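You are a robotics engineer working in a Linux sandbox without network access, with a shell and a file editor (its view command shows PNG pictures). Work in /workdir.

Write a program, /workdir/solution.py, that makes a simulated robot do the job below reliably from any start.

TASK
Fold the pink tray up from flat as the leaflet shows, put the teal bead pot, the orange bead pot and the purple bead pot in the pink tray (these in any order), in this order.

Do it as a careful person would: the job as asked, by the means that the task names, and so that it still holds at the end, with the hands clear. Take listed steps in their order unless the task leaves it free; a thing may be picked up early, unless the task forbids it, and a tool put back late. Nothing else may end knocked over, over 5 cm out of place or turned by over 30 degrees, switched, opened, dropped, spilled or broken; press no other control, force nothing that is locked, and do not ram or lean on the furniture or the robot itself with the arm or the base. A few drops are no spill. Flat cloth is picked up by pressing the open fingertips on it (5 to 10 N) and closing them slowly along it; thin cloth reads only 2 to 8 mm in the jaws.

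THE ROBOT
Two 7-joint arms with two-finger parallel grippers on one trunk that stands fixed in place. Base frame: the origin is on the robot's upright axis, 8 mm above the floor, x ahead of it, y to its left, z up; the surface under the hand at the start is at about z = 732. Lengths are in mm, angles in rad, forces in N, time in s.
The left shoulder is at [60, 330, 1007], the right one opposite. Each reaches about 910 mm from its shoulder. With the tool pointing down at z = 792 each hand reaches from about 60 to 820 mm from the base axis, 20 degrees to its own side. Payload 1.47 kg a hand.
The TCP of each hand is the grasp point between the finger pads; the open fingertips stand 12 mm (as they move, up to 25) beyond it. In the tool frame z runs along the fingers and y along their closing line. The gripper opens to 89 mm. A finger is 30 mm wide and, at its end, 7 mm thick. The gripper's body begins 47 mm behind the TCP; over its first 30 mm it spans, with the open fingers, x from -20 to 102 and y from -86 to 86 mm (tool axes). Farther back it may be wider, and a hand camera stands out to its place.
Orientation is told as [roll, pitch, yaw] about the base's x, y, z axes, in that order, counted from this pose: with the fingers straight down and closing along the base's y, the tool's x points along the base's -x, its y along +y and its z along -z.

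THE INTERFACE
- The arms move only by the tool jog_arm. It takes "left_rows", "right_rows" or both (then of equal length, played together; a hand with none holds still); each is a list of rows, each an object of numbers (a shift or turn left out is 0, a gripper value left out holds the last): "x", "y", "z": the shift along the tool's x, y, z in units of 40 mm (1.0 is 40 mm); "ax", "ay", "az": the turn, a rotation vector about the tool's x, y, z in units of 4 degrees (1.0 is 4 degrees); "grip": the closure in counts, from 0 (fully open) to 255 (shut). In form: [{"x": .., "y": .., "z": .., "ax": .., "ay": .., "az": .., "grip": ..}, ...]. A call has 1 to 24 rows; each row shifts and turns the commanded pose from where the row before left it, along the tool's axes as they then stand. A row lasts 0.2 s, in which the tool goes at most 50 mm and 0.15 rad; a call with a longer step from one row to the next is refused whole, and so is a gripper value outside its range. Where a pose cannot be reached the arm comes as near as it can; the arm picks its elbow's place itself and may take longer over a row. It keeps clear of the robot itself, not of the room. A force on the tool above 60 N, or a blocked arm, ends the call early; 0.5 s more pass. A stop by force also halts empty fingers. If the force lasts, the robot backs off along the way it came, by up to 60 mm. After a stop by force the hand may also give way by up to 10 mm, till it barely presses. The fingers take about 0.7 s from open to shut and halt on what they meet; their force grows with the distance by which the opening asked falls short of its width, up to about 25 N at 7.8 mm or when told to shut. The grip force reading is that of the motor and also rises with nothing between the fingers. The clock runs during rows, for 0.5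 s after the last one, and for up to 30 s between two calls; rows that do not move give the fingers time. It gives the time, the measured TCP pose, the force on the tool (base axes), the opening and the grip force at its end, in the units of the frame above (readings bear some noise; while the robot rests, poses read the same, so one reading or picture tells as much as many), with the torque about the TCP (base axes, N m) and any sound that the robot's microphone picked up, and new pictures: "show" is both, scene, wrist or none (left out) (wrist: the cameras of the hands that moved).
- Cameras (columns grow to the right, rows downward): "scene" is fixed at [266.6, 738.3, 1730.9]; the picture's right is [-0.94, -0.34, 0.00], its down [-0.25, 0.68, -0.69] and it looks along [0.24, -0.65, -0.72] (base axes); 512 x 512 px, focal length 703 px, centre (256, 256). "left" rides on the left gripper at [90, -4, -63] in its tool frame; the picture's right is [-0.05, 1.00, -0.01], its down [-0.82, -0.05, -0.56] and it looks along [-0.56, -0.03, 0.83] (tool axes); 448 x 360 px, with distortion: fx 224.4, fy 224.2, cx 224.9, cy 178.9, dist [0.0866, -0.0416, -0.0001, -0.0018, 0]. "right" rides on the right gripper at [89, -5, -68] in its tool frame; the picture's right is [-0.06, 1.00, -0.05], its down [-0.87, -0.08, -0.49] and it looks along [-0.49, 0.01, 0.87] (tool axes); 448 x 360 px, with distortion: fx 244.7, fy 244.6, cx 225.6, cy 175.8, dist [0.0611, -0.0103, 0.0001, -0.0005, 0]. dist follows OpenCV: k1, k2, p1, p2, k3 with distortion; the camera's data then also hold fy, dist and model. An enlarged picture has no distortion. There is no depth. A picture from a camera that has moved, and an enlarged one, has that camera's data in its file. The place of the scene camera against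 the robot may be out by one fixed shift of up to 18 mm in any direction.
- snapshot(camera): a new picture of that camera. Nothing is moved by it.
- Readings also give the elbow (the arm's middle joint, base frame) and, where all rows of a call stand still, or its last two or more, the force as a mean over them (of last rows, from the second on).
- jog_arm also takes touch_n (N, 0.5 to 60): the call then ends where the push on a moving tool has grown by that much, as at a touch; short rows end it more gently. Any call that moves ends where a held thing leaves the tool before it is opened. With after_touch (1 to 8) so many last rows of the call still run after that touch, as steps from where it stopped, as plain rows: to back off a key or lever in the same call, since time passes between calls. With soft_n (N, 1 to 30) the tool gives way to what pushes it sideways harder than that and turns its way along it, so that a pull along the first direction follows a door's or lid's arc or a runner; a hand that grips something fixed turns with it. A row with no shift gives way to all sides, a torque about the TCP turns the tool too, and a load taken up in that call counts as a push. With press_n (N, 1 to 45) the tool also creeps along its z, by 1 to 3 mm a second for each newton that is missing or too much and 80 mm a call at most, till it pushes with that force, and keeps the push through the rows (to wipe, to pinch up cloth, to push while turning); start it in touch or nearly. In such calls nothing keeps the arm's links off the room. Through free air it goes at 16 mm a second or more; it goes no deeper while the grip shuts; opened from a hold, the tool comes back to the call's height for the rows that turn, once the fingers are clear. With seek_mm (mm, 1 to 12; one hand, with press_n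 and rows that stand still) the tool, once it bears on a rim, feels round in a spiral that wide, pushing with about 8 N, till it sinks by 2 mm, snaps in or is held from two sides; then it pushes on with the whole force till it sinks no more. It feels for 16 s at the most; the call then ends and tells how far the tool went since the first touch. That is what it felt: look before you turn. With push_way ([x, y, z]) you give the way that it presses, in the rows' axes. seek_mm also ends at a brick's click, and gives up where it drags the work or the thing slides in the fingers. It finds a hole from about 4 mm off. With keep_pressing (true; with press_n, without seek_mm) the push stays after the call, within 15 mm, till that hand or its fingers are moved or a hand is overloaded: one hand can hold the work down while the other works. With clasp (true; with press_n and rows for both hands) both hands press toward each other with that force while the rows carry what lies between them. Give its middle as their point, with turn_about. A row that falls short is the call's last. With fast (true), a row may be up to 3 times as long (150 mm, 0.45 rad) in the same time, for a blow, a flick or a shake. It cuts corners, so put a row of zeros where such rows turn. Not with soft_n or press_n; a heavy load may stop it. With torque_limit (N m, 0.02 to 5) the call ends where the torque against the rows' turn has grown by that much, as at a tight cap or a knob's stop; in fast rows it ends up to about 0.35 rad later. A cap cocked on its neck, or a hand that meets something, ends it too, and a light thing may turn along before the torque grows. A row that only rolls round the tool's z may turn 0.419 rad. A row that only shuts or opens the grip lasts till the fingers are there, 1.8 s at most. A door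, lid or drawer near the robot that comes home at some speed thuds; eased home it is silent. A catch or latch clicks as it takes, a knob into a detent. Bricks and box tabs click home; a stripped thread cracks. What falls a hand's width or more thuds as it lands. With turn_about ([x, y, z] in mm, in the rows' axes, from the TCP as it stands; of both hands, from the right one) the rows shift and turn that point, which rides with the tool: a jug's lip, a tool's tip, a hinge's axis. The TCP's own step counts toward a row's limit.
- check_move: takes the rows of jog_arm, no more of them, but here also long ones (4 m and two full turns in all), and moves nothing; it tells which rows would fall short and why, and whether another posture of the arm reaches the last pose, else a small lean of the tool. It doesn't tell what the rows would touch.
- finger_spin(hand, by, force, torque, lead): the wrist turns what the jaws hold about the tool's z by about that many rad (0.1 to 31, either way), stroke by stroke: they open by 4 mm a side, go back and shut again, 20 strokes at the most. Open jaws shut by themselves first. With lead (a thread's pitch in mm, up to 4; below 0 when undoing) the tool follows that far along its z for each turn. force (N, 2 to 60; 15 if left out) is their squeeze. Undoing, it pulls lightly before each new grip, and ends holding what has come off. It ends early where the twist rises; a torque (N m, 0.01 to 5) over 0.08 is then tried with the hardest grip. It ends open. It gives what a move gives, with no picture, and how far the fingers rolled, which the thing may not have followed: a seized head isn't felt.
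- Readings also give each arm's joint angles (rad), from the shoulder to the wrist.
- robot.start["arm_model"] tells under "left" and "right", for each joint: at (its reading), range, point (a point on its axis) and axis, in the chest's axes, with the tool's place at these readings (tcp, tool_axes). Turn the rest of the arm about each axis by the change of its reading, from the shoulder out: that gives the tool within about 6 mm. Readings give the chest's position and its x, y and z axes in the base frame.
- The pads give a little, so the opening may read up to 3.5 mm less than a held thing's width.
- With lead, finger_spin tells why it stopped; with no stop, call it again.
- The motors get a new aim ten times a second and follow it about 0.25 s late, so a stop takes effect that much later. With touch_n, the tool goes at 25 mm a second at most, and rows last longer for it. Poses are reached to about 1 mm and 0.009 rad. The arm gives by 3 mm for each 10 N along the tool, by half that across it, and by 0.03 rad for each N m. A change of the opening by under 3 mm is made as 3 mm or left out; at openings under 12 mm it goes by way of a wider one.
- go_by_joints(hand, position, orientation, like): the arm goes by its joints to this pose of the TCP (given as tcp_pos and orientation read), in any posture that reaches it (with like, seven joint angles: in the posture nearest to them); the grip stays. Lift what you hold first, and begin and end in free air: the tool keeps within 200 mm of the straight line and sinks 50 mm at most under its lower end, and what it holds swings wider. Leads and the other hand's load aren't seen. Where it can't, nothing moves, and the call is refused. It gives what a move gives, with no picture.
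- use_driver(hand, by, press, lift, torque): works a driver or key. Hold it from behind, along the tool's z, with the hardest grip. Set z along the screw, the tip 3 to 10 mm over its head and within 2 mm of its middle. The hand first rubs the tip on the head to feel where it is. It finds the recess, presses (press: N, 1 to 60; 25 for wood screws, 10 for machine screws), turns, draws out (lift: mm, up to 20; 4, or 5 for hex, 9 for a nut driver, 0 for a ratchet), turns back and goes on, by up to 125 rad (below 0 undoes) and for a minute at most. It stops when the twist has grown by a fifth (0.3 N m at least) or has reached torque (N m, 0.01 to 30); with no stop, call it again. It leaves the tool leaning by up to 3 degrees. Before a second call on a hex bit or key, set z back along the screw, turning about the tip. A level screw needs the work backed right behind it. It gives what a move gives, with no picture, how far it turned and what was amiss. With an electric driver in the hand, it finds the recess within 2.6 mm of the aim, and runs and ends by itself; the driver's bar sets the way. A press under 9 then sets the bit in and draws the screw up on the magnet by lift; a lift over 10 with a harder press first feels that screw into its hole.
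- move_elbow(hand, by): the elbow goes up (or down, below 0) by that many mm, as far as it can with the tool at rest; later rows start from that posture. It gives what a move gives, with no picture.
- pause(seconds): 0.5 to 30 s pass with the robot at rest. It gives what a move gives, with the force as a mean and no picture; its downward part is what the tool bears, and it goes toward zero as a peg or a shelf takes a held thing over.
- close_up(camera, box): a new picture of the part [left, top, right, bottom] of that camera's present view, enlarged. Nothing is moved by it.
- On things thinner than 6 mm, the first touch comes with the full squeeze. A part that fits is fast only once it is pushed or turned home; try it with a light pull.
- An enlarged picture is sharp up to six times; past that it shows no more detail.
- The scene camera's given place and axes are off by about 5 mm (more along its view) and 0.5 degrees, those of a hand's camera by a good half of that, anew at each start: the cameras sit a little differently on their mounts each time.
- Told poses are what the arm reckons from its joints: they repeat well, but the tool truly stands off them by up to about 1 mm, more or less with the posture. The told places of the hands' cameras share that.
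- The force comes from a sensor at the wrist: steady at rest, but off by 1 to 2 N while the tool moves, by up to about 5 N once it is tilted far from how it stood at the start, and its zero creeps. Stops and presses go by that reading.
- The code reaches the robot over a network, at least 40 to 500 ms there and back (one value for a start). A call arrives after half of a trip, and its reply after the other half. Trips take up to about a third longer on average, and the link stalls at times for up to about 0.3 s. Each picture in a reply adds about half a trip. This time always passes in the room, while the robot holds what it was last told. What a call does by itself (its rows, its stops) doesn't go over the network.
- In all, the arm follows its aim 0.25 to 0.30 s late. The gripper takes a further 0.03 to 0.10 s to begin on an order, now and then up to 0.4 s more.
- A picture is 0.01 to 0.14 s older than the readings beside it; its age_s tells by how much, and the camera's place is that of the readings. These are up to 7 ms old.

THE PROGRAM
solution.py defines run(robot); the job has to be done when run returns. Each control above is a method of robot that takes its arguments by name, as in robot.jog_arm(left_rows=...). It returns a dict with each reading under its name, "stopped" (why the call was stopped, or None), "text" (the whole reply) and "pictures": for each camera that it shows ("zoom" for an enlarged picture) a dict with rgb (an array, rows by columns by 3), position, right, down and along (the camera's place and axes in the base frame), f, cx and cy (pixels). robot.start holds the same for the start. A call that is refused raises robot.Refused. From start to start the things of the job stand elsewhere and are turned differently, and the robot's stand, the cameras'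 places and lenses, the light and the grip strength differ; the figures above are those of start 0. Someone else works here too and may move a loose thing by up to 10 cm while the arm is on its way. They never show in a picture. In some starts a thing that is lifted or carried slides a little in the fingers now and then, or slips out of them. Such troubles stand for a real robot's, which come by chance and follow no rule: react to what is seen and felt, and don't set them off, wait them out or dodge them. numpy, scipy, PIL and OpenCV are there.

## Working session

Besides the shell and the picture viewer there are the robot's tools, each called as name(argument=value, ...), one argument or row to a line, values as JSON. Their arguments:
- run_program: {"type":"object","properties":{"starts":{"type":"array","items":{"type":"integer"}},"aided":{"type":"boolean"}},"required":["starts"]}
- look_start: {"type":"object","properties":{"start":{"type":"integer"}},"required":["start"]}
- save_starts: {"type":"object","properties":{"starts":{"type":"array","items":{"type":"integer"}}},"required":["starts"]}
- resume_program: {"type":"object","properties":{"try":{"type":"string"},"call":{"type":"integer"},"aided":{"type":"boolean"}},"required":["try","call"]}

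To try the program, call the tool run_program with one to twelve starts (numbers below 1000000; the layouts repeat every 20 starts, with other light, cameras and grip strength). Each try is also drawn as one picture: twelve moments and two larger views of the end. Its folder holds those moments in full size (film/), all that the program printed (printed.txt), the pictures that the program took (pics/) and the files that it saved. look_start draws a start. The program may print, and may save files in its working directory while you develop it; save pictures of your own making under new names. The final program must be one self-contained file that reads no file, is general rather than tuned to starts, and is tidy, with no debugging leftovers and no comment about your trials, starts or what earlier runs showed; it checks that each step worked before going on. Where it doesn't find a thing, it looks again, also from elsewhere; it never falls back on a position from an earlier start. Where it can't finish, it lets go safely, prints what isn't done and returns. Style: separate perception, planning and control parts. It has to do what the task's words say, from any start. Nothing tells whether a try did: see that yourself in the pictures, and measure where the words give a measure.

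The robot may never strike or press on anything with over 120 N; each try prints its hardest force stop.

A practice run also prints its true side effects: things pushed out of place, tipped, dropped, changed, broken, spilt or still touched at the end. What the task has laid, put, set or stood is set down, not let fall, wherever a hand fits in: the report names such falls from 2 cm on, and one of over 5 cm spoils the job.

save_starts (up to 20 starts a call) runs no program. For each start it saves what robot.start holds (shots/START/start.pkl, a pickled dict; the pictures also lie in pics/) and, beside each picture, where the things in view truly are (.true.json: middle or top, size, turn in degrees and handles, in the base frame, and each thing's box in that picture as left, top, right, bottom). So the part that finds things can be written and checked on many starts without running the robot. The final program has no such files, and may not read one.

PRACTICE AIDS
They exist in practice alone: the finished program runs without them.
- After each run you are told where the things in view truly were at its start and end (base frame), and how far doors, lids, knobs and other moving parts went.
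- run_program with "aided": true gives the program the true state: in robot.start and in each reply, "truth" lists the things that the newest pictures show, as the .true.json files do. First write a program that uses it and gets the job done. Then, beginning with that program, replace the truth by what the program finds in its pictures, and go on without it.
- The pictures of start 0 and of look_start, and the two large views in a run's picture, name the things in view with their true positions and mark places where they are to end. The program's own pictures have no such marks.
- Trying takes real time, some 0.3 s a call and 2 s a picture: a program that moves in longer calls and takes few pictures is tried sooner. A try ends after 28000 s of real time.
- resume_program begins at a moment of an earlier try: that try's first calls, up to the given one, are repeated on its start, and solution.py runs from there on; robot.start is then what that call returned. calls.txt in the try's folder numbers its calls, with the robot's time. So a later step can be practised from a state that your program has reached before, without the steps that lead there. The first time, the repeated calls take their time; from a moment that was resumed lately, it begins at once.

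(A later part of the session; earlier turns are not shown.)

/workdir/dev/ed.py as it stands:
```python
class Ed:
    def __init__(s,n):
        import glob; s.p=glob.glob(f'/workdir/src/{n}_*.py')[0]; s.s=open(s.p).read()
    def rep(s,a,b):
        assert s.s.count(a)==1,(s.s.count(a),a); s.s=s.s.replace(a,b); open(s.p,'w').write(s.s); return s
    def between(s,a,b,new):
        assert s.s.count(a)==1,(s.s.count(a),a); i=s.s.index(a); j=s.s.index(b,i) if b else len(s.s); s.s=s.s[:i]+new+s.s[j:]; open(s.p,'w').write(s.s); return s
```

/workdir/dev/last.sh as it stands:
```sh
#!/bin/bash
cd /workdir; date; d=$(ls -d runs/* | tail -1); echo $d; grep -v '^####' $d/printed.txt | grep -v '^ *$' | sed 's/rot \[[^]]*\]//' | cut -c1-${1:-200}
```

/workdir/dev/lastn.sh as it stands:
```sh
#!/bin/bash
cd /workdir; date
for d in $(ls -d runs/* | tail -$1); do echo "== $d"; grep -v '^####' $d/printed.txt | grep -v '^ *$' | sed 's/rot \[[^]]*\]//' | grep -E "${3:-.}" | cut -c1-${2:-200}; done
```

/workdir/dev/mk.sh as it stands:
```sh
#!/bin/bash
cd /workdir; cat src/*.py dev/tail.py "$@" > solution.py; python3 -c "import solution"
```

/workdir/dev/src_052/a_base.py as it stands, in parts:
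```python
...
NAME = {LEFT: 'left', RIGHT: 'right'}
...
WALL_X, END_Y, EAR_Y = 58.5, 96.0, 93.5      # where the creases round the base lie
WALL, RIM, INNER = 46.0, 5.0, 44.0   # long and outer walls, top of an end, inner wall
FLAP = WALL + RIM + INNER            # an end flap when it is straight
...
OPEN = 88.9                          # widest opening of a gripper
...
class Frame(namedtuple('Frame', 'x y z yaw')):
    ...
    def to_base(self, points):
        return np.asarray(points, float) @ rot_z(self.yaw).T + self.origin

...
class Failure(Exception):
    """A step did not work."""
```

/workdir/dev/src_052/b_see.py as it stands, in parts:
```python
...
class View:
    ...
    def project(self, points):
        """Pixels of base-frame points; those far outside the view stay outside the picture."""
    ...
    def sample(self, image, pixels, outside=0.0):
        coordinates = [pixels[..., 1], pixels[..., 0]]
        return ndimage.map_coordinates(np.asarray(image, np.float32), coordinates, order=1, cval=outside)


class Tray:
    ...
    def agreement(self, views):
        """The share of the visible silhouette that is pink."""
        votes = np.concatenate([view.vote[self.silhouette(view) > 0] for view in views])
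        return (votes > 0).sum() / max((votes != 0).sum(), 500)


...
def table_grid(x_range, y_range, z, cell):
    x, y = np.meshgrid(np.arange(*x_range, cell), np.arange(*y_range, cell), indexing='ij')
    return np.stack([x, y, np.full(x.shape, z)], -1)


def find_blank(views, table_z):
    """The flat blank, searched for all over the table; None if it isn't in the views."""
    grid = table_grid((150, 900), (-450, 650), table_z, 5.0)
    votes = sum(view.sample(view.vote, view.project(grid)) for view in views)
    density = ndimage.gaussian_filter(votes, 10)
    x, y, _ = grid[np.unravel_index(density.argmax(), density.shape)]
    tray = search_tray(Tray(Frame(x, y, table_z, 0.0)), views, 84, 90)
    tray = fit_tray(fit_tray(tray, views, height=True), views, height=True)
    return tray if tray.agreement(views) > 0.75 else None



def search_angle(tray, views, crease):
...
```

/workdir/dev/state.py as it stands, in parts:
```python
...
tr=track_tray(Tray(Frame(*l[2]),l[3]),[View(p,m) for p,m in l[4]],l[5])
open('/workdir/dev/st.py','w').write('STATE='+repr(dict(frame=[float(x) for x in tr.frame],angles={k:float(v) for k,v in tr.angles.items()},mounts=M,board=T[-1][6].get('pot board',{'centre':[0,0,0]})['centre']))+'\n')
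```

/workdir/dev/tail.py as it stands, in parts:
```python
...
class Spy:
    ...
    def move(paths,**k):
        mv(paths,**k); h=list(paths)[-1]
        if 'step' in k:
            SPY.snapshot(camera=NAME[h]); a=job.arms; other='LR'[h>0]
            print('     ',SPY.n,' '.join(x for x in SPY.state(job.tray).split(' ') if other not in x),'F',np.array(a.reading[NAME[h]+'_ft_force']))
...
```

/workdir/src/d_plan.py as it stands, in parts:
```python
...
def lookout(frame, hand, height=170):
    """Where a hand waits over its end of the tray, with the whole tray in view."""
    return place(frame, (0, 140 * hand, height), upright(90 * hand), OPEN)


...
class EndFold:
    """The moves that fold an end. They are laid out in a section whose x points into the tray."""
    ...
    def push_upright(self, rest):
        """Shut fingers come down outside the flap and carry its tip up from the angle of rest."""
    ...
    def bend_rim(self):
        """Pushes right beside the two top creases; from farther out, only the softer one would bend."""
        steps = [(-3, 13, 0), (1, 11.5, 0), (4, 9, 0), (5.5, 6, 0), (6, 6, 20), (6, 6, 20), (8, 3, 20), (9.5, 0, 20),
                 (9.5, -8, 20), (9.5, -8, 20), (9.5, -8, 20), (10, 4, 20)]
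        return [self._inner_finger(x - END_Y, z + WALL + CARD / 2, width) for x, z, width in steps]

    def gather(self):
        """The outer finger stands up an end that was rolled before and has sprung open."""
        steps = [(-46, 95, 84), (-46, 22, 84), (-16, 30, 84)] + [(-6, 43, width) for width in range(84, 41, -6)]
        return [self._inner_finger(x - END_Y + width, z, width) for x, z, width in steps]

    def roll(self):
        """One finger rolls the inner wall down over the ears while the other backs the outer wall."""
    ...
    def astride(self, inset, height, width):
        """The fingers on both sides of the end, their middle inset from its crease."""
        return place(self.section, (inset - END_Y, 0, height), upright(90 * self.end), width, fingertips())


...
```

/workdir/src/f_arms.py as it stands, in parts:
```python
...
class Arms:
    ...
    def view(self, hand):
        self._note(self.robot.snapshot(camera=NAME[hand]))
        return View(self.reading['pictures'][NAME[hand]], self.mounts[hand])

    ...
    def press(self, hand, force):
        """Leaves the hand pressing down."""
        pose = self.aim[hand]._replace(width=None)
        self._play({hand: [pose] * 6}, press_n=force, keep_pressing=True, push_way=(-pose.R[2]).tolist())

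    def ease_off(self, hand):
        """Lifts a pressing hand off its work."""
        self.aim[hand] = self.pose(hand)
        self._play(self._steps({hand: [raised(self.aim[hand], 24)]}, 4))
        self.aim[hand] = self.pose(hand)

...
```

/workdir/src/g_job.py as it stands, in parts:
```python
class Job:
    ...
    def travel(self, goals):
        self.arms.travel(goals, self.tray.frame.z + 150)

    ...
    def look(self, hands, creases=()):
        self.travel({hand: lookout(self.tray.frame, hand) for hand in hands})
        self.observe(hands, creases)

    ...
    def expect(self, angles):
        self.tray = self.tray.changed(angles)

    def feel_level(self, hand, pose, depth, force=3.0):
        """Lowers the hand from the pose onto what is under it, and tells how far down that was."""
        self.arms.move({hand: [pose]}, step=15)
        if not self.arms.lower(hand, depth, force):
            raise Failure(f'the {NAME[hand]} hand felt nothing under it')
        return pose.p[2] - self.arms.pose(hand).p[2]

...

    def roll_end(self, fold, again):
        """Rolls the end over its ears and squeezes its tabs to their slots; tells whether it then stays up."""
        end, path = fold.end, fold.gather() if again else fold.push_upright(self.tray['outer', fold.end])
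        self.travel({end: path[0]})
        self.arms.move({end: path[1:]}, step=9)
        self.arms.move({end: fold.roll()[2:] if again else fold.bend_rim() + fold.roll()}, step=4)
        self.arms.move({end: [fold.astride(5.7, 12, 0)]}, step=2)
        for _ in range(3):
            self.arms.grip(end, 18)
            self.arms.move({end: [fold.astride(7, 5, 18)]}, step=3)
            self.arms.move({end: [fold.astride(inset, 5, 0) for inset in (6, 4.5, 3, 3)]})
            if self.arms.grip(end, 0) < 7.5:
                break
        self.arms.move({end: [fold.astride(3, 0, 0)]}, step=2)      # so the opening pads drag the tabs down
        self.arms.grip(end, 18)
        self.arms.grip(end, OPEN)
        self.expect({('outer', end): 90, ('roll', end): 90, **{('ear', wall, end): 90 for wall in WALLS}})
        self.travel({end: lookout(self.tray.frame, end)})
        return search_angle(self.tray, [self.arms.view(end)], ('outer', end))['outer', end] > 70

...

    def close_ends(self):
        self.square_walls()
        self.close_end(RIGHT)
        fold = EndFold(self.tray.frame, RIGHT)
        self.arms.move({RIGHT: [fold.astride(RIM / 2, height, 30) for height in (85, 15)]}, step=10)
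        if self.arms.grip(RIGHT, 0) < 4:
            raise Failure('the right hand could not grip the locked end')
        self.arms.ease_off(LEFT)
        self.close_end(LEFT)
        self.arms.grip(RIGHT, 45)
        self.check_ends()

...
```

resume_program(
  try="058_start112",
  call=242,
  aided=true,
)

```text
start 112: the program ran to its end; ended at 677 s after 151 calls; force stops 0; side effects: none; picture: runs/061_start112/film.png
truly, at the start (base frame, mm): pink tray middle [491.0, 143.0, 746.0], turned 107.0 degrees; bead pot middle [507.0, -328.0, 775.0], turned 82.0 degrees; pink tray inside top [488.0, 142.0, 747.0], turned 107.0 degrees; bead pot middle [525.0, -257.0, 775.0], turned -15.0 degrees; bead pot middle [548.0, -159.0, 775.0], turned 175.0 degrees; pink tray back wall middle [413.0, 120.0, 746.0], turned to -0.0 degrees (shut 90.0, open 0.0); pink tray right back ear middle [381.0, 234.0, 746.0], turned to -0.0 degrees (shut 90.0, open 0.0); pink tray right outer wall middle [457.0, 257.0, 746.0], turned to 0.0 degrees (shut 90.0, open 0.0); pink tray right wall top middle [450.0, 281.0, 746.0], turned to -0.0 degrees (shut 90.0, open 0.0); pot board middle [520.0, -250.0, 751.0], turned -13.0 degrees; pink tray right inner wall middle [443.0, 305.0, 746.0], turned to -0.0 degrees (shut 90.0, open 0.0); pink tray front wall middle [570.0, 166.0, 746.0], turned to -0.0 degrees (shut 90.0, open 0.0); pink tray right front ear middle [534.0, 280.0, 746.0], turned to -0.0 degrees (shut 90.0, open 0.0); pink tray left back ear middle [448.0, 6.0, 746.0], turned to 0.0 degrees (shut 90.0, open 0.0); pink tray left outer wall middle [525.0, 29.0, 746.0], turned to 0.0 degrees (shut 90.0, open 0.0); pink tray left wall top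 middle [532.0, 5.0, 746.0], turned to -0.0 degrees (shut 90.0, open 0.0)
truly, at the end (base frame, mm): pink tray middle [459.0, 111.0, 746.0], turned 92.0 degrees; bead pot middle [507.0, -328.0, 775.0], turned 82.0 degrees; pink tray inside top [455.0, 111.0, 747.0], turned 92.0 degrees; bead pot middle [525.0, -257.0, 775.0], turned -15.0 degrees; bead pot middle [548.0, -159.0, 775.0], turned 175.0 degrees; pink tray right wall top middle [456.0, 205.0, 792.0], turned to 88.7 degrees (shut 90.0, open 0.0); pink tray left wall top middle [463.0, 18.0, 792.0], turned to 89.8 degrees (shut 90.0, open 0.0); pink tray right outer wall middle [456.0, 207.0, 769.0], turned to 89.4 degrees (shut 90.0, open 0.0); pink tray right inner wall middle [456.0, 203.0, 769.0], turned to 91.8 degrees (shut 90.0, open 0.0); pink tray left outer wall middle [463.0, 15.0, 769.0], turned to 89.4 degrees (shut 90.0, open 0.0); pink tray left inner wall middle [463.0, 20.0, 769.0], turned to 90.7 degrees (shut 90.0, open 0.0); pink tray right front ear middle [489.0, 206.0, 767.0], turned to 89.5 degrees (shut 90.0, open 0.0); pink tray right back ear middle [423.0, 204.0, 768.0], turned to 89.5 degrees (shut 90.0, open 0.0); pink tray left back ear middle [429.0, 17.0, 768.0], turned to 89.5 degrees (shut 90.0, open 0.0); pink tray left front ear middle [496.0, 19.0, 767.0], turned to 89.5 degrees (shut 90.0, open 0.0); pink tray front wall middle [518.0, 113.0, 769.0], turned to 89.4 degrees (shut 90.0, open 0.0)
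truly, parts that move: pink tray back wall turns from 90 (shut) to 0 (open) degrees: -0 at the start, -0 to 89.4 on the way, 89.4 at the end; pink tray right back ear turns from 90 (shut) to 0 (open) degrees: -0 at the start, -0 to 90.1 on the way, 89.5 at the end; pink tray right outer wall turns from 90 (shut) to 0 (open) degrees: 0 at the start, 0 to 90.6 on the way, 89.4 at the end; pink tray right wall top turns from 90 (shut) to 0 (open) degrees: -0 at the start, -0 to 102.7 on the way, 88.7 at the end; pink tray right inner wall turns from 90 (shut) to 0 (open) degrees: -0 at the start, -0 to 105.6 on the way, 91.8 at the end; pink tray front wall turns from 90 (shut) to 0 (open) degrees: -0 at the start, -0 to 89.4 on the way, 89.4 at the end; pink tray right front ear turns from 90 (shut) to 0 (open) degrees: -0 at the start, -0 to 90.8 on the way, 89.5 at the end; pink tray left back ear turns from 90 (shut) to 0 (open) degrees: 0 at the start, 0 to 90.1 on the way, 89.5 at the end
```

```bash
cd /workdir && dev/last.sh 150
```

```text
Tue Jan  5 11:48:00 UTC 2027
runs/061_start112
6 close_end -1
   8 see [459.3 110.8   1.9] 0.99 oR22 | err[-0.7 -0.2 -0.1] efL90 efR75 enL83 enR75 oL38 oR22 wf86 wn86
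      13 err[-0.7 -0.2 -0.1] efR90 enR90 iR7 oR91 tR10 wf88 wn87 F [ 1.3 -1.9  0.2]
      16 err[-0.7 -0.2 -0.1] efR90 enR90 iR61 oR89 tR101 wf89 wn88 F [0.2 0.5 6.9]
      18 err[-0.7 -0.2 -0.1] efR90 enR90 iR72 oR89 tR92 wf89 wn88 F [-1.  -2.9 10. ]
      21 err[-0.7 -0.2 -0.1] efR90 enR90 iR67 oR89 tR96 wf89 wn88 F [1.  1.1 2.4]
   23 grip -1 6.2 
      25 err[-0.7 -0.2 -0.1] efR90 enR90 iR105 oR90 tR76 wf89 wn88 F [-4.1 -5.1 14.5]
   31 roll_end -1 1 err[-0.7 -0.2 -0.1] efL89 efR90 enL84 enR90 iR98 oL35 oR89 tR81 wf89 wn88
      36 err[-0.7 -0.2 -0.1] efR90 enR90 iR97 oR89 tR82 wf89 wn88 F [ 1.1 -0.1 -0.1]
  SOUND 37 heard: click, click
   37 feel_level -1 7.9 
   39 press_tabs_home -1 1 
      41 err[-0.7 -0.2 -0.1] efR90 enR90 iR91 oR89 tR88 wf89 wn88 F [ 0.5 -0.2 -0.3]
   42 grip -1 6.2 
43 close_end 1
   47 see [459.3 108.8   1.7] 0.98 oL34 | err[-0.7 -2.2 -0.3] efL85 efR90 enL84 enR90 iR91 oL34 oR90 tR90 wf89 wn88
      52 err[-0.7 -2.2 -0.3] efL90 enL90 iL8 oL91 tL10 wf89 wn88 F [-0.2  2.   0.3]
      55 err[-0.7 -2.2 -0.3] efL90 enL90 iL57 oL90 tL103 wf89 wn88 F [-1.5 -0.7 10.3]
      57 err[-0.7 -2.2 -0.3] efL90 enL90 iL64 oL89 tL98 wf89 wn88 F [-2.4  2.4 11.7]
      60 err[ 0.3 -2.2 -0.3] efL90 enL90 iL62 oL89 tL100 wf89 wn88 F [ 0.1 -0.3  3.6]
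   62 grip 1 6.2 
      64 err[-0.7 -1.2 -0.3] efL90 enL90 iL105 oL90 tL75 wf89 wn88 F [-5.9  3.6 15.2]
   70 roll_end 1 0 err[ 0.3 -2.2 -0.3] efL90 efR90 enL90 enR90 iL97 iR91 oL89 oR90 tL82 tR90 wf89 wn88
      75 err[ 0.3 -2.2 -0.3] efL90 enL90 iL96 oL89 tL83 wf89 wn88 F [ 0.1 -0.1  0. ]
      77 err[-0.7 -2.2 -0.3] efL90 enL90 iL95 oL89 tL84 wf89 wn88 F [0.1 1.7 0.2]
      79 err[-0.7  0.8 -0.3] efL90 enL90 iL95 oL90 tL86 wf89 wn88 F [0.2 5.1 0. ]
      82 err[ 0.3 -2.2 -0.3] efL90 enL90 iL93 oL89 tL86 wf89 wn88 F [0.3 0.7 0.4]
   84 grip 1 6.2 
      86 err[-0.7 -0.2 -0.3] efL90 enL90 iL94 oL90 tL87 wf89 wn88 F [-2.6  4.  12.6]
   92 roll_end 1 0 err[ 0.3 -2.2 -0.3] efL90 efR90 enL90 enR90 iL92 iR91 oL89 oR90 tL87 tR90 wf89 wn88
  SOUND 96 heard: click, click
      97 err[ 0.3 -2.2 -0.3] efL90 enL90 iL92 oL89 tL87 wf89 wn88 F [ 0.  -0.1 -0.2]
      99 err[ 0.3 -1.2 -0.3] efL90 enL90 iL92 oL90 tL87 wf89 wn89 F [0.2 2.2 1.6]
      101 err[-0.7  0.8 -0.3] efL90 enL90 iL93 oL90 tL88 wf89 wn89 F [-1.3  6.3  2.3]
      104 err[-0.7 -1.2 -0.3] efL90 enL90 iL93 oL90 tL88 wf89 wn89 F [-0.2  2.   1.6]
   106 grip 1 6.2 
      108 err[-0.7 -0.2 -0.3] efL90 enL90 iL92 oL90 tL88 wf89 wn89 F [-4.   4.9 13.7]
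   114 roll_end 1 0 err[ 0.3 -2.2 -0.3] efL90 efR90 enL90 enR90 iL92 iR91 oL89 oR90 tL88 tR90 wf89 wn89
      119 err[ 0.3 -2.2 -0.3] efL90 enL90 iL92 oL89 tL88 wf89 wn89 F [ 0.  -0.1 -0.2]
      121 err[-0.7 -1.2 -0.3] efL90 enL90 iL92 oL90 tL88 wf89 wn89 F [-0.2  1.7  1.3]
      123 err[-0.7  0.8 -0.3] efL90 enL90 iL92 oL90 tL88 wf89 wn89 F [0.1 5.1 1.2]
      126 err[ 0.3 -2.2 -0.3] efL90 enL90 iL92 oL89 tL88 wf89 wn89 F [ 0.2  0.1 -0.2]
   128 grip 1 6.2 
      130 err[-0.7 -0.2 -0.3] efL90 enL90 iL92 oL90 tL89 wf89 wn89 F [-2.3  3.8 10. ]
   136 roll_end 1 1 err[ 0.3 -2.2 -0.3] efL90 efR90 enL90 enR90 iL92 iR91 oL89 oR90 tL89 tR90 wf89 wn89
      141 err[ 0.3 -2.2 -0.3] efL90 enL90 iL92 oL89 tL89 wf89 wn89 F [ 0.1  0.  -0.1]
   142 feel_level 1 8.6 
   144 press_tabs_home 1 1 
   151 see [459.1 111.5   1.6] 0.96 oR89 oL93 | err[ 0.1  0.5 -0.4] efL90 efR90 enL90 enR90 iL92 iR91 oL89 oR89 tL89 tR90 wf89 wn89
DONE
```

```bash
cd /workdir && cat > /tmp/p.py <<'EOF'
import sys; sys.path.insert(0,'/workdir/dev')
from ed import Ed
b=Ed('b')
b.rep('''    return tray if tray.agreement(views) > 0.75 else None


''','''    return tray if tray.agreement(views) > 0.75 else None

''')
open('/workdir/src/b_see.py','a').write('''

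def find_overhang(view, frame, end):
    """How far card stands out beyond an end of the tray, in a view from above that end."""
    grid = table_grid((-40, 41), (END_Y + 2, END_Y + 80), 30, 2.0) * (1, end, 1)
    votes = view.sample(view.vote, view.project(frame.to_base(grid)))
    return 2.0 * np.sum(votes.sum(axis=0) > 5)
''')
g=Ed('g')
g.between('    def roll_end(','        self.arms.move({end: [fold.astride(5.7','''    def roll_end(self, end, sprung):
        """Rolls the end over its ears and squeezes its tabs to their slots; gives how far it then stands out."""
        if not sprung:
            self.expect({('outer', end): 35, ('roll', end): 0})
            self.look([end], [('outer', end)])
        fold = EndFold(self.tray.frame, end)
        path = fold.gather() if sprung else fold.push_upright(self.tray['outer', end])
        self.travel({end: path[0]})
        self.arms.move({end: path[1:]}, step=9)
        self.arms.move({end: fold.roll()[2:] if sprung else fold.bend_rim() + fold.roll()}, step=4)
''')
g.between('''        self.travel({end: lookout(self.tray.frame, end)})
        return search_angle''','    def close_ends(','''        self.arms.move({end: [fold.astride(RIM, 75, width) for width in (OPEN, 0, 0, 0)]}, step=20)
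        return find_overhang(self.arms.view(end), self.tray.frame, end)

    def press_tabs_home(self, end):
        """Presses on the top of the end, ever harder, and tells whether both tabs clicked."""
        self.feel_level(end, EndFold(self.tray.frame, end).astride(RIM, 56, 0), 14)
        for force in (6, 9, 12, 15, 19, 24, 30, 37, 45):
            self.arms.press(end, force)
            if self.arms.clicks >= 2:
                break
        self.arms.ease_off(end)
        return self.arms.clicks >= 2

    def close_end(self, end):
        overhang, self.arms.clicks = FLAP, 0
        for _ in range(4):
            overhang = self.roll_end(end, sprung=overhang < 55)
            if overhang < 10 and self.press_tabs_home(end):
                return
        raise Failure(f'the tabs of the {NAME[end]} end do not click home')

''')
EOF
python3 /tmp/p.py; dev/mk.sh
```

```text
(no output)
```

run_program(
  starts=[108,109,113,114,116,117],
  aided=true,
)

```text
start 108: the program ran to its end; ended at 644 s after 360 calls; force stops 0; side effects: none; picture: runs/062_start108/film.png
truly, at the start (base frame, mm): pink tray middle [440.0, 89.0, 743.0], turned -105.0 degrees; bead pot middle [417.0, -173.0, 773.0], turned -101.0 degrees; pink tray inside top [444.0, 88.0, 744.0], turned -105.0 degrees; bead pot middle [421.0, -241.0, 773.0], turned -143.0 degrees; bead pot middle [405.0, -318.0, 773.0], turned 119.0 degrees; pink tray left outer wall middle [471.0, 204.0, 743.0], turned to 0.0 degrees (shut 90.0, open 0.0); pink tray front wall middle [361.0, 110.0, 743.0], turned to -0.0 degrees (shut 90.0, open 0.0); pink tray back wall middle [519.0, 68.0, 743.0], turned to -0.0 degrees (shut 90.0, open 0.0); pink tray left wall top middle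 [477.0, 229.0, 743.0], turned to -0.0 degrees (shut 90.0, open 0.0); pink tray left front ear middle [394.0, 225.0, 743.0], turned to -0.0 degrees (shut 90.0, open 0.0); pink tray left back ear middle [548.0, 183.0, 743.0], turned to 0.0 degrees (shut 90.0, open 0.0); pink tray left inner wall middle [484.0, 253.0, 743.0], turned to -0.0 degrees (shut 90.0, open 0.0); pot board middle [409.0, -246.0, 749.0], turned -179.0 degrees; pink tray right outer wall middle [409.0, -26.0, 743.0], turned to 0.0 degrees (shut 90.0, open 0.0); pink tray right front ear middle [332.0, -5.0, 743.0], turned to -0.0 degrees (shut 90.0, open 0.0); gift tray leaflet middle [710.0, 98.0, 875.0], turned -103.0 degrees
truly, at the end (base frame, mm): pink tray middle [412.0, 115.0, 743.0], turned -89.0 degrees; bead pot middle [407.0, 168.0, 763.0], turned -99.0 degrees; pink tray inside top [416.0, 115.0, 744.0], turned -89.0 degrees; bead pot middle [412.0, 117.0, 763.0], turned -141.0 degrees; bead pot middle [411.0, 63.0, 763.0], turned 119.0 degrees; pink tray right wall top middle [414.0, 22.0, 790.0], turned to 89.4 degrees (shut 90.0, open 0.0); pink tray left wall top middle [410.0, 209.0, 790.0], turned to 89.2 degrees (shut 90.0, open 0.0); pink tray right outer wall middle [414.0, 19.0, 767.0], turned to 89.4 degrees (shut 90.0, open 0.0); pink tray right inner wall middle [414.0, 24.0, 767.0], turned to 91.1 degrees (shut 90.0, open 0.0); pink tray left outer wall middle [410.0, 211.0, 767.0], turned to 89.4 degrees (shut 90.0, open 0.0); pink tray left inner wall middle [410.0, 206.0, 767.0], turned to 89.9 degrees (shut 90.0, open 0.0); pink tray right front ear middle [380.0, 21.0, 765.0], turned to 89.5 degrees (shut 90.0, open 0.0); pink tray right back ear middle [447.0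, 23.0, 765.0], turned to 89.5 degrees (shut 90.0, open 0.0); pink tray left front ear middle [376.0, 208.0, 765.0], turned to 89.5 degrees (shut 90.0, open 0.0); pink tray left back ear middle [443.0, 210.0, 765.0], turned to 89.5 degrees (shut 90.0, open 0.0); pink tray front wall middle [353.0, 114.0, 767.0], turned to 89.2 degrees (shut 90.0, open 0.0)
truly, parts that move: pink tray left outer wall turns from 90 (shut) to 0 (open) degrees: 0 at the start, 0 to 90.6 on the way, 89.4 at the end; pink tray front wall turns from 90 (shut) to 0 (open) degrees: -0 at the start, -0 to 135.7 on the way, 89.2 at the end; pink tray back wall turns from 90 (shut) to 0 (open) degrees: -0 at the start, -0 to 136.1 on the way, 89.3 at the end; pink tray left wall top turns from 90 (shut) to 0 (open) degrees: -0 at the start, -0 to 103.7 on the way, 89.2 at the end; pink tray left front ear turns from 90 (shut) to 0 (open) degrees: -0 at the start, -0.1 to 122.9 on the way, 89.5 at the end; pink tray left back ear turns from 90 (shut) to 0 (open) degrees: 0 at the start, -0.3 to 119.3 on the way, 89.5 at the end; pink tray left inner wall turns from 90 (shut) to 0 (open) degrees: -0 at the start, -0 to 104.9 on the way, 89.9 at the end; pink tray right outer wall turns from 90 (shut) to 0 (open) degrees: 0 at the start, 0 to 90.6 on the way, 89.4 at the end

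start 109: the program ran to its end; ended at 596 s after 360 calls; force stops 0; side effects: none; picture: runs/062_start109/film.png
truly, at the start (base frame, mm): pink tray middle [508.0, 134.0, 739.0], turned -77.0 degrees; bead pot middle [568.0, -211.0, 768.0], turned 92.0 degrees; pink tray inside top [512.0, 135.0, 740.0], turned -77.0 degrees; bead pot middle [532.0, -283.0, 768.0], turned -56.0 degrees; bead pot middle [501.0, -345.0, 768.0], turned -178.0 degrees; pot board middle [542.0, -273.0, 743.0], turned 155.0 degrees; pink tray front wall middle [428.0, 115.0, 739.0], turned to -0.0 degrees (shut 90.0, open 0.0); pink tray right front ear middle [457.0, 0.0, 739.0], turned to -0.0 degrees (shut 90.0, open 0.0); pink tray left front ear middle [402.0, 231.0, 739.0], turned to -0.0 degrees (shut 90.0, open 0.0); pink tray right outer wall middle [535.0, 18.0, 739.0], turned to 0.0 degrees (shut 90.0, open 0.0); pink tray left outer wall middle [480.0, 249.0, 739.0], turned to 0.0 degrees (shut 90.0, open 0.0); pink tray right wall top middle [541.0, -7.0, 739.0], turned to -0.0 degrees (shut 90.0, open 0.0); pink tray left wall top middle [474.0, 274.0, 739.0], turned to -0.0 degrees (shut 90.0, open 0.0); pink tray right inner wall middle [547.0, -31.0, 739.0], turned to -0.0 degrees (shut 90.0, open 0.0); pink tray back wall middle [587.0, 153.0, 739.0], turned to -0.0 degrees (shut 90.0, open 0.0); pink tray left inner wall middle [468.0, 298.0, 739.0], turned to -0.0 degrees (shut 90.0, open 0.0)
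truly, at the end (base frame, mm): pink tray middle [473.0, 75.0, 739.0], turned -88.0 degrees; bead pot middle [473.0, 129.0, 759.0], turned 94.0 degrees; pink tray inside top [477.0, 75.0, 740.0], turned -88.0 degrees; bead pot middle [473.0, 74.0, 759.0], turned -54.0 degrees; bead pot middle [474.0, 21.0, 759.0], turned -176.0 degrees; pink tray left wall top middle [470.0, 169.0, 785.0], turned to 88.8 degrees (shut 90.0, open 0.0); pink tray right wall top middle [475.0, -19.0, 785.0], turned to 89.8 degrees (shut 90.0, open 0.0); pink tray left outer wall middle [470.0, 171.0, 762.0], turned to 89.4 degrees (shut 90.0, open 0.0); pink tray right outer wall middle [475.0, -21.0, 762.0], turned to 89.4 degrees (shut 90.0, open 0.0); pink tray left inner wall middle [470.0, 166.0, 762.0], turned to 90.3 degrees (shut 90.0, open 0.0); pink tray right inner wall middle [475.0, -16.0, 762.0], turned to 90.8 degrees (shut 90.0, open 0.0); pink tray left front ear middle [437.0, 168.0, 761.0], turned to 89.5 degrees (shut 90.0, open 0.0); pink tray left back ear middle [504.0, 170.0, 761.0], turned to 89.5 degrees (shut 90.0, open 0.0); pink tray right front ear middle [442.0, -19.0, 761.0], turned to 89.5 degrees (shut 90.0, open 0.0); pink tray right back ear middle [509.0, -18.0, 761.0], turned to 89.5 degrees (shut 90.0, open 0.0); pink tray front wall middle [414.0, 74.0, 762.0], turned to 89.2 degrees (shut 90.0, open 0.0)
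truly, parts that move: pink tray front wall turns from 90 (shut) to 0 (open) degrees: -0 at the start, -0 to 135.8 on the way, 89.2 at the end; pink tray right front ear turns from 90 (shut) to 0 (open) degrees: -0 at the start, -0.2 to 119.6 on the way, 89.5 at the end; pink tray left front ear turns from 90 (shut) to 0 (open) degrees: -0 at the start, -0.1 to 119 on the way, 89.5 at the end; pink tray right outer wall turns from 90 (shut) to 0 (open) degrees: 0 at the start, 0 to 90.5 on the way, 89.4 at the end; pink tray left outer wall turns from 90 (shut) to 0 (open) degrees: 0 at the start, 0 to 90.5 on the way, 89.4 at the end; pink tray right wall top turns from 90 (shut) to 0 (open) degrees: -0 at the start, -0 to 100.5 on the way, 89.8 at the end; pink tray left wall top turns from 90 (shut) to 0 (open) degrees: -0 at the start, -0 to 99.7 on the way, 88.8 at the end; pink tray right inner wall turns from 90 (shut) to 0 (open) degrees: -0 at the start, -0 to 96.8 on the way, 90.8 at the end

start 113: the program ran to its end; ended at 683 s after 417 calls; force stops 0; side effects: none; picture: runs/062_start113/film.png
truly, at the start (base frame, mm): pink tray middle [530.0, 107.0, 735.0], turned -106.0 degrees; bead pot middle [552.0, -315.0, 762.0], turned 52.0 degrees; pink tray inside top [533.0, 106.0, 736.0], turned -106.0 degrees; bead pot middle [510.0, -233.0, 762.0], turned -14.0 degrees; bead pot middle [470.0, -173.0, 762.0], turned -42.0 degrees; pot board middle [508.0, -239.0, 740.0], turned 27.0 degrees; pink tray right inner wall middle [482.0, -55.0, 735.0], turned to -0.0 degrees (shut 90.0, open 0.0); pink tray front wall middle [451.0, 130.0, 735.0], turned to -0.0 degrees (shut 90.0, open 0.0); pink tray right front ear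 middle [420.0, 15.0, 735.0], turned to -0.0 degrees (shut 90.0, open 0.0); pink tray right wall top middle [489.0, -31.0, 735.0], turned to -0.0 degrees (shut 90.0, open 0.0); pink tray right back ear middle [573.0, -29.0, 735.0], turned to -0.0 degrees (shut 90.0, open 0.0); pink tray right outer wall middle [496.0, -7.0, 735.0], turned to 0.0 degrees (shut 90.0, open 0.0); pink tray left front ear middle [486.0, 244.0, 735.0], turned to -0.0 degrees (shut 90.0, open 0.0); wire jig plate middle [763.0, -322.0, 742.0], turned -79.0 degrees; pink tray left outer wall middle [563.0, 222.0, 735.0], turned to 0.0 degrees (shut 90.0, open 0.0); pink tray back wall middle [608.0, 85.0, 735.0], turned to -0.0 degrees (shut 90.0, open 0.0)
truly, at the end (base frame, mm): pink tray middle [477.0, 119.0, 735.0], turned -91.0 degrees; bead pot middle [476.0, 65.0, 753.0], turned 51.0 degrees; pink tray inside top [481.0, 119.0, 736.0], turned -91.0 degrees; bead pot middle [478.0, 121.0, 753.0], turned 17.0 degrees; bead pot middle [476.0, 173.0, 753.0], turned -43.0 degrees; pink tray left wall top middle [478.0, 213.0, 781.0], turned to 88.8 degrees (shut 90.0, open 0.0); pink tray left outer wall middle [478.0, 215.0, 758.0], turned to 89.4 degrees (shut 90.0, open 0.0); pink tray front wall middle [418.0, 120.0, 758.0], turned to 89.2 degrees (shut 90.0, open 0.0); pink tray back wall middle [536.0, 119.0, 758.0], turned to 89.2 degrees (shut 90.0, open 0.0); pink tray right wall top middle [476.0, 25.0, 781.0], turned to 88.6 degrees (shut 90.0, open 0.0); pink tray right inner wall middle [476.0, 28.0, 759.0], turned to 92.0 degrees (shut 90.0, open 0.0); pink tray right front ear middle [443.0, 26.0, 757.0], turned to 89.5 degrees (shut 90.0, open 0.0); pink tray right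 back ear middle [510.0, 25.0, 757.0], turned to 89.5 degrees (shut 90.0, open 0.0); gift tray leaflet middle [813.0, 104.0, 867.0], turned -95.0 degrees
truly, parts that move: pink tray right inner wall turns from 90 (shut) to 0 (open) degrees: -0 at the start, -0 to 106.9 on the way, 92 at the end; pink tray front wall turns from 90 (shut) to 0 (open) degrees: -0 at the start, -0 to 135.5 on the way, 89.2 at the end; pink tray right front ear turns from 90 (shut) to 0 (open) degrees: -0 at the start, -0.1 to 119.7 on the way, 89.5 at the end; pink tray right wall top turns from 90 (shut) to 0 (open) degrees: -0 at the start, -0 to 100.3 on the way, 88.6 at the end; pink tray right back ear turns from 90 (shut) to 0 (open) degrees: -0 at the start, -0.3 to 120.5 on the way, 89.5 at the end; pink tray right outer wall turns from 90 (shut) to 0 (open) degrees: 0 at the start, 0 to 90.5 on the way, 89.4 at the end; pink tray left front ear turns from 90 (shut) to 0 (open) degrees: -0 at the start, -0.1 to 120.6 on the way, 89.5 at the end; pink tray left outer wall turns from 90 (shut) to 0 (open) degrees: 0 at the start, 0 to 90.6 on the way, 89.4 at the end

start 114: the program ran to its end; ended at 583 s after 359 calls; force stops 0; side effects: none; picture: runs/062_start114/film.png
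truly, at the start (base frame, mm): pink tray middle [515.0, 107.0, 744.0], turned 109.0 degrees; bead pot middle [390.0, -143.0, 774.0], turned -138.0 degrees; pink tray inside top [511.0, 106.0, 745.0], turned 109.0 degrees; bead pot middle [468.0, -178.0, 774.0], turned -88.0 degrees; bead pot middle [550.0, -210.0, 774.0], turned -149.0 degrees; pink tray right front ear middle [552.0, 245.0, 744.0], turned to -0.0 degrees (shut 90.0, open 0.0); pink tray right outer wall middle [476.0, 219.0, 744.0], turned to 0.0 degrees (shut 90.0, open 0.0); pink tray right wall top middle [468.0, 243.0, 744.0], turned to -0.0 degrees (shut 90.0, open 0.0); pot board middle [471.0, -170.0, 750.0], turned -114.0 degrees; pink tray right inner wall middle [460.0, 267.0, 744.0], turned to -0.0 degrees (shut 90.0, open 0.0); bottle of distilled water middle [634.0, -355.0, 839.0], turned -100.0 degrees; pink tray front wall middle [592.0, 134.0, 744.0], turned to -0.0 degrees (shut 90.0, open 0.0); pink tray right back ear middle [401.0, 193.0, 744.0], turned to -0.0 degrees (shut 90.0, open 0.0); pink tray back wall middle [438.0, 80.0, 744.0], turned to -0.0 degrees (shut 90.0, open 0.0); gift tray leaflet middle [783.0, 150.0, 876.0], turned -101.0 degrees; pink tray left front ear middle [629.0, 21.0, 744.0], turned to -0.0 degrees (shut 90.0, open 0.0)
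truly, at the end (base frame, mm): pink tray middle [473.0, 149.0, 744.0], turned 92.0 degrees; bead pot middle [471.0, 205.0, 764.0], turned -152.0 degrees; pink tray inside top [469.0, 149.0, 745.0], turned 92.0 degrees; bead pot middle [475.0, 148.0, 764.0], turned -86.0 degrees; bead pot middle [477.0, 94.0, 764.0], turned -147.0 degrees; pink tray right wall top middle [470.0, 243.0, 791.0], turned to 88.4 degrees (shut 90.0, open 0.0); pink tray left wall top middle [476.0, 55.0, 791.0], turned to 89.0 degrees (shut 90.0, open 0.0); pink tray right outer wall middle [470.0, 245.0, 768.0], turned to 89.4 degrees (shut 90.0, open 0.0); pink tray left outer wall middle [476.0, 53.0, 768.0], turned to 89.4 degrees (shut 90.0, open 0.0); pink tray left inner wall middle [476.0, 58.0, 768.0], turned to 91.5 degrees (shut 90.0, open 0.0); pink tray right inner wall middle [470.0, 240.0, 768.0], turned to 90.7 degrees (shut 90.0, open 0.0); pink tray left back ear middle [443.0, 54.0, 766.0], turned to 89.5 degrees (shut 90.0, open 0.0); pink tray right front ear middle [503.0, 244.0, 766.0], turned to 89.5 degrees (shut 90.0, open 0.0); pink tray right back ear middle [437.0, 241.0, 766.0], turned to 89.5 degrees (shut 90.0, open 0.0); pink tray left front ear middle [510.0, 57.0, 766.0], turned to 89.5 degrees (shut 90.0, open 0.0); pink tray back wall middle [414.0, 147.0, 768.0], turned to 89.2 degrees (shut 90.0, open 0.0)
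truly, parts that move: pink tray right front ear turns from 90 (shut) to 0 (open) degrees: -0 at the start, -0.3 to 121.9 on the way, 89.5 at the end; pink tray right outer wall turns from 90 (shut) to 0 (open) degrees: 0 at the start, 0 to 90.6 on the way, 89.4 at the end; pink tray right wall top turns from 90 (shut) to 0 (open) degrees: -0 at the start, -0 to 102.3 on the way, 88.4 at the end; pink tray right inner wall turns from 90 (shut) to 0 (open) degrees: -0 at the start, -0 to 106.5 on the way, 90.7 at the end; pink tray front wall turns from 90 (shut) to 0 (open) degrees: -0 at the start, -0 to 136.2 on the way, 89.2 at the end; pink tray right back ear turns from 90 (shut) to 0 (open) degrees: -0 at the start, -0.1 to 120.3 on the way, 89.5 at the end; pink tray back wall turns from 90 (shut) to 0 (open) degrees: -0 at the start, -0 to 135.1 on the way, 89.2 at the end; pink tray left front ear turns from 90 (shut) to 0 (open) degrees: -0 at the start, -0.3 to 121.5 on the way, 89.5 at the end

start 116: the program ran to its end; ended at 290 s after 146 calls; force stops 0; side effects: none; picture: runs/062_start116/film.png
truly, at the start (base frame, mm): pink tray middle [614.0, 21.0, 741.0], turned -115.0 degrees; bead pot middle [545.0, -324.0, 769.0], turned -20.0 degrees; pink tray inside top [618.0, 19.0, 742.0], turned -115.0 degrees; bead pot middle [523.0, -244.0, 770.0], turned 79.0 degrees; bead pot middle [531.0, -166.0, 771.0], turned -35.0 degrees; pink tray front wall middle [540.0, 55.0, 741.0], turned to -0.0 degrees (shut 90.0, open 0.0); pink tray left front ear middle [591.0, 162.0, 741.0], turned to 0.0 degrees (shut 90.0, open 0.0); pink tray right front ear middle [492.0, -53.0, 741.0], turned to -0.0 degrees (shut 90.0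, open 0.0); pink tray left outer wall middle [664.0, 129.0, 741.0], turned to 0.0 degrees (shut 90.0, open 0.0); pot board middle [536.0, -242.0, 747.0], turned 4.0 degrees; pink tray right outer wall middle [564.0, -87.0, 741.0], turned to -0.1 degrees (shut 90.0, open 0.0); pink tray left wall top middle [674.0, 152.0, 741.0], turned to 0.0 degrees (shut 90.0, open 0.0); pink tray right inner wall middle [543.0, -133.0, 741.0], turned to 0.1 degrees (shut 90.0, open 0.0); pink tray right wall top middle [554.0, -110.0, 741.0], turned to 0.0 degrees (shut 90.0, open 0.0); pink tray left inner wall middle [685.0, 175.0, 741.0], turned to 0.0 degrees (shut 90.0, open 0.0); pink tray back wall middle [688.0, -13.0, 741.0], turned to -0.0 degrees (shut 90.0, open 0.0)
truly, at the end (base frame, mm): pink tray middle [569.0, 109.0, 741.0], turned -88.0 degrees; bead pot middle [547.0, -322.0, 769.0], turned -19.0 degrees; pink tray inside top [573.0, 109.0, 742.0], turned -88.0 degrees; bead pot middle [525.0, -242.0, 769.0], turned 80.0 degrees; bead pot middle [532.0, -164.0, 769.0], turned -34.0 degrees; pink tray front wall middle [487.0, 106.0, 744.0], turned to 6.4 degrees (shut 90.0, open 0.0); pink tray right front ear middle [492.0, -12.0, 743.0], turned to -0.3 degrees (shut 90.0, open 0.0); pink tray back wall middle [647.0, 111.0, 753.0], turned to 30.5 degrees (shut 90.0, open 0.0); pink tray right back ear middle [649.0, -8.0, 752.0], turned to 0.1 degrees (shut 90.0, open 0.0); pink tray right outer wall middle [572.0, -10.0, 741.0], turned to 0.1 degrees (shut 90.0, open 0.0); pink tray right wall top middle [573.0, -36.0, 741.0], turned to -0.0 degrees (shut 90.0, open 0.0); pink tray right inner wall middle [574.0, -60.0, 741.0], turned to 0.1 degrees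 (shut 90.0, open 0.0); pink tray left front ear middle [486.0, 225.0, 743.0], turned to -0.3 degrees (shut 90.0, open 0.0); pink tray left back ear middle [643.0, 230.0, 752.0], turned to 0.0 degrees (shut 90.0, open 0.0); pink tray left outer wall middle [566.0, 228.0, 741.0], turned to 0.1 degrees (shut 90.0, open 0.0); pink tray left wall top middle [565.0, 253.0, 741.0], turned to 0.1 degrees (shut 90.0, open 0.0)
truly, parts that move: pink tray front wall turns from 90 (shut) to 0 (open) degrees: -0 at the start, -0 to 19.5 on the way, 6.4 at the end; pink tray left front ear turns from 90 (shut) to 0 (open) degrees: 0 at the start, -0.3 to 0 on the way, -0.3 at the end; pink tray right front ear turns from 90 (shut) to 0 (open) degrees: -0 at the start, -0.3 to -0 on the way, -0.3 at the end; pink tray left outer wall turns from 90 (shut) to 0 (open) degrees: 0 at the start, 0 to 0.6 on the way, 0.1 at the end; pink tray right outer wall turns from 90 (shut) to 0 (open) degrees: -0.1 at the start, -0.1 to 0.6 on the way, 0.1 at the end; pink tray left wall top turns from 90 (shut) to 0 (open) degrees: 0 at the start, 0 to 0.1 on the way, 0.1 at the end; pink tray right inner wall turns from 90 (shut) to 0 (open) degrees: 0.1 at the start, 0 to 0.1 on the way, 0.1 at the end; pink tray right wall top turns from 90 (shut) to 0 (open) degrees: 0 at the start, -0.1 to 0 on the way, -0 at the end

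start 117: the program ran to its end; ended at 639 s after 358 calls; force stops 0; side effects: none; picture: runs/062_start117/film.png
truly, at the start (base frame, mm): pink tray middle [453.0, 103.0, 749.0], turned -117.0 degrees; bead pot middle [568.0, -278.0, 778.0], turned -58.0 degrees; pink tray inside top [457.0, 101.0, 750.0], turned -117.0 degrees; bead pot middle [512.0, -238.0, 778.0], turned 17.0 degrees; bead pot middle [449.0, -166.0, 778.0], turned -163.0 degrees; pink tray back wall middle [526.0, 66.0, 749.0], turned to -0.0 degrees (shut 90.0, open 0.0); pink tray front wall middle [380.0, 140.0, 749.0], turned to -0.0 degrees (shut 90.0, open 0.0); pink tray right outer wall middle [400.0, -3.0, 749.0], turned to 0.0 degrees (shut 90.0, open 0.0); pink tray left outer wall middle [507.0, 209.0, 749.0], turned to 0.0 degrees (shut 90.0, open 0.0); pink tray right back ear middle [471.0, -39.0, 749.0], turned to -0.0 degrees (shut 90.0, open 0.0); pink tray right wall top middle [388.0, -26.0, 749.0], turned to -0.0 degrees (shut 90.0, open 0.0); pink tray right front ear middle [328.0, 33.0, 749.0], turned to -0.0 degrees (shut 90.0, open 0.0); pink tray left back ear middle [578.0, 173.0, 749.0], turned to 0.0 degrees (shut 90.0, open 0.0); pink tray left wall top middle [518.0, 232.0, 749.0], turned to -0.0 degrees (shut 90.0, open 0.0); pink tray left front ear middle [435.0, 245.0, 749.0], turned to -0.0 degrees (shut 90.0, open 0.0); pink tray right inner wall middle [377.0, -48.0, 749.0], turned to -0.0 degrees (shut 90.0, open 0.0)
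truly, at the end (base frame, mm): pink tray middle [431.0, 113.0, 749.0], turned -91.0 degrees; bead pot middle [430.0, 60.0, 768.0], turned -59.0 degrees; pink tray inside top [435.0, 113.0, 750.0], turned -91.0 degrees; bead pot middle [432.0, 115.0, 768.0], turned -13.0 degrees; bead pot middle [433.0, 169.0, 768.0], turned -164.0 degrees; pink tray right wall top middle [430.0, 20.0, 795.0], turned to 89.1 degrees (shut 90.0, open 0.0); pink tray left wall top middle [433.0, 207.0, 795.0], turned to 88.6 degrees (shut 90.0, open 0.0); pink tray right outer wall middle [430.0, 17.0, 773.0], turned to 89.4 degrees (shut 90.0, open 0.0); pink tray left outer wall middle [433.0, 209.0, 773.0], turned to 89.4 degrees (shut 90.0, open 0.0); pink tray right inner wall middle [430.0, 22.0, 773.0], turned to 91.4 degrees (shut 90.0, open 0.0); pink tray left inner wall middle [433.0, 204.0, 773.0], turned to 90.5 degrees (shut 90.0, open 0.0); pink tray left front ear middle [400.0, 208.0, 771.0], turned to 89.5 degrees (shut 90.0, open 0.0); pink tray right front ear middle [397.0, 20.0, 771.0], turned to 89.5 degrees (shut 90.0, open 0.0); pink tray right back ear middle [463.0, 19.0, 771.0], turned to 89.5 degrees (shut 90.0, open 0.0); pink tray left back ear middle [466.0, 206.0, 771.0], turned to 89.5 degrees (shut 90.0, open 0.0); pink tray front wall middle [373.0, 114.0, 772.0], turned to 89.2 degrees (shut 90.0, open 0.0)
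truly, parts that move: pink tray back wall turns from 90 (shut) to 0 (open) degrees: -0 at the start, -0 to 136.1 on the way, 89.2 at the end; pink tray front wall turns from 90 (shut) to 0 (open) degrees: -0 at the start, -0 to 135.9 on the way, 89.2 at the end; pink tray right outer wall turns from 90 (shut) to 0 (open) degrees: 0 at the start, 0 to 90.5 on the way, 89.4 at the end; pink tray left outer wall turns from 90 (shut) to 0 (open) degrees: 0 at the start, 0 to 90.5 on the way, 89.4 at the end; pink tray right back ear turns from 90 (shut) to 0 (open) degrees: -0 at the start, -0.3 to 120.2 on the way, 89.5 at the end; pink tray right wall top turns from 90 (shut) to 0 (open) degrees: -0 at the start, -0 to 100.3 on the way, 89.1 at the end; pink tray right front ear turns from 90 (shut) to 0 (open) degrees: -0 at the start, -0.1 to 121.6 on the way, 89.5 at the end; pink tray left back ear turns from 90 (shut) to 0 (open) degrees: 0 at the start, -0.2 to 120.7 on the way, 89.5 at the end
```

```bash
cd /workdir && dev/lastn.sh 6 170 'STOP|Stopped|FAILED|folded|SOUND|roll_end|raise_end'
```

```text
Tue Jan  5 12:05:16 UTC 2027
== runs/062_start108
174 raise_end -1
187 raise_end 1
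   246 roll_end -1 0.0 err[-1.6 -0.1  0.4] efL87 efR90 enL82 enR90 iR98 oL30 oR89 tR82 wf89 wn88
  SOUND 248 heard: click, click
   273 roll_end 1 6.0 err[-2.8 -1.6  0.1] efL90 efR90 enL90 enR90 iL97 iR91 oL89 oR90 tL82 tR89 wf89 wn88
  SOUND 275 heard: click, click
The tray is folded and the three pots are in it.
== runs/062_start109
174 raise_end -1
187 raise_end 1
   246 roll_end -1 0.0 err[-1.8 -0.9 -0.3] efL89 efR90 enL83 enR90 iR95 oL32 oR89 tR84 wf87
  SOUND 248 heard: click, click
   273 roll_end 1 0.0 err[-0.2 -0.7 -0.4] efL90 efR90 enL90 enR90 iL96 iR91 oL89 oR90 tL83 tR90 wn88
  SOUND 275 heard: click, click
The tray is folded and the three pots are in it.
== runs/062_start113
171 raise_end -1
184 raise_end 1
  STOP 237 stopped in row 3 (left hand): the held thing left the tool; the commanded pose is now the 
   244 roll_end -1 0.0 err[ 0.8 -1.2  0.4] efL88 efR90 enL83 enR90 iR100 oL31 oR89 tR79 wf87
  SOUND 246 heard: click, click
   271 roll_end 1 4.0 err[-0.6 -2.  -0.6] efL90 efR90 enL90 enR90 iL97 iR92 oL89 oR90 tL82 tR89 wf87
  SOUND 273 heard: click, click
  STOP 326 stopped in row 9 (right hand): the held thing left the tool; the commanded pose is now the
Stopped: the right hand fell short of its goal. Not done: put the pots in.
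== runs/062_start114
172 raise_end -1
185 raise_end 1
  STOP 235 stopped in row 1 (left hand): the held thing left the tool; the commanded pose is now the 
   245 roll_end -1 2.0 err[-1.9 -1.3 -0.3] efL82 efR90 enL82 enR90 iR97 oL34 oR89 tR82 wf85
  SOUND 247 heard: click, click
   272 roll_end 1 2.0 err[ 0.6 -1.4  0.1] efL90 efR90 enL90 enR90 iL98 iR92 oL89 oR90 tL81 tR89 wn87
  SOUND 274 heard: click, click
The tray is folded and the three pots are in it.
== runs/062_start116
Stopped: the left hand fell short of its goal. Not done: fold up the long walls; fold in the left ears; fold in the right ears; raise the right end; raise the left end; r
== runs/062_start117
172 raise_end -1
185 raise_end 1
   244 roll_end -1 0.0 err[-0.2 -1.   0.1] efL93 efR90 enL82 enR90 iR99 oL31 oR89 tR80 wf87
  SOUND 246 heard: click, click
   271 roll_end 1 2.0 err[-0.2 -0.3 -0.1] efL90 efR90 enL90 enR90 iL94 iR92 oL89 oR90 tL84 tR89 wn88
  SOUND 273 heard: click, click
The tray is folded and the three pots are in it.
```

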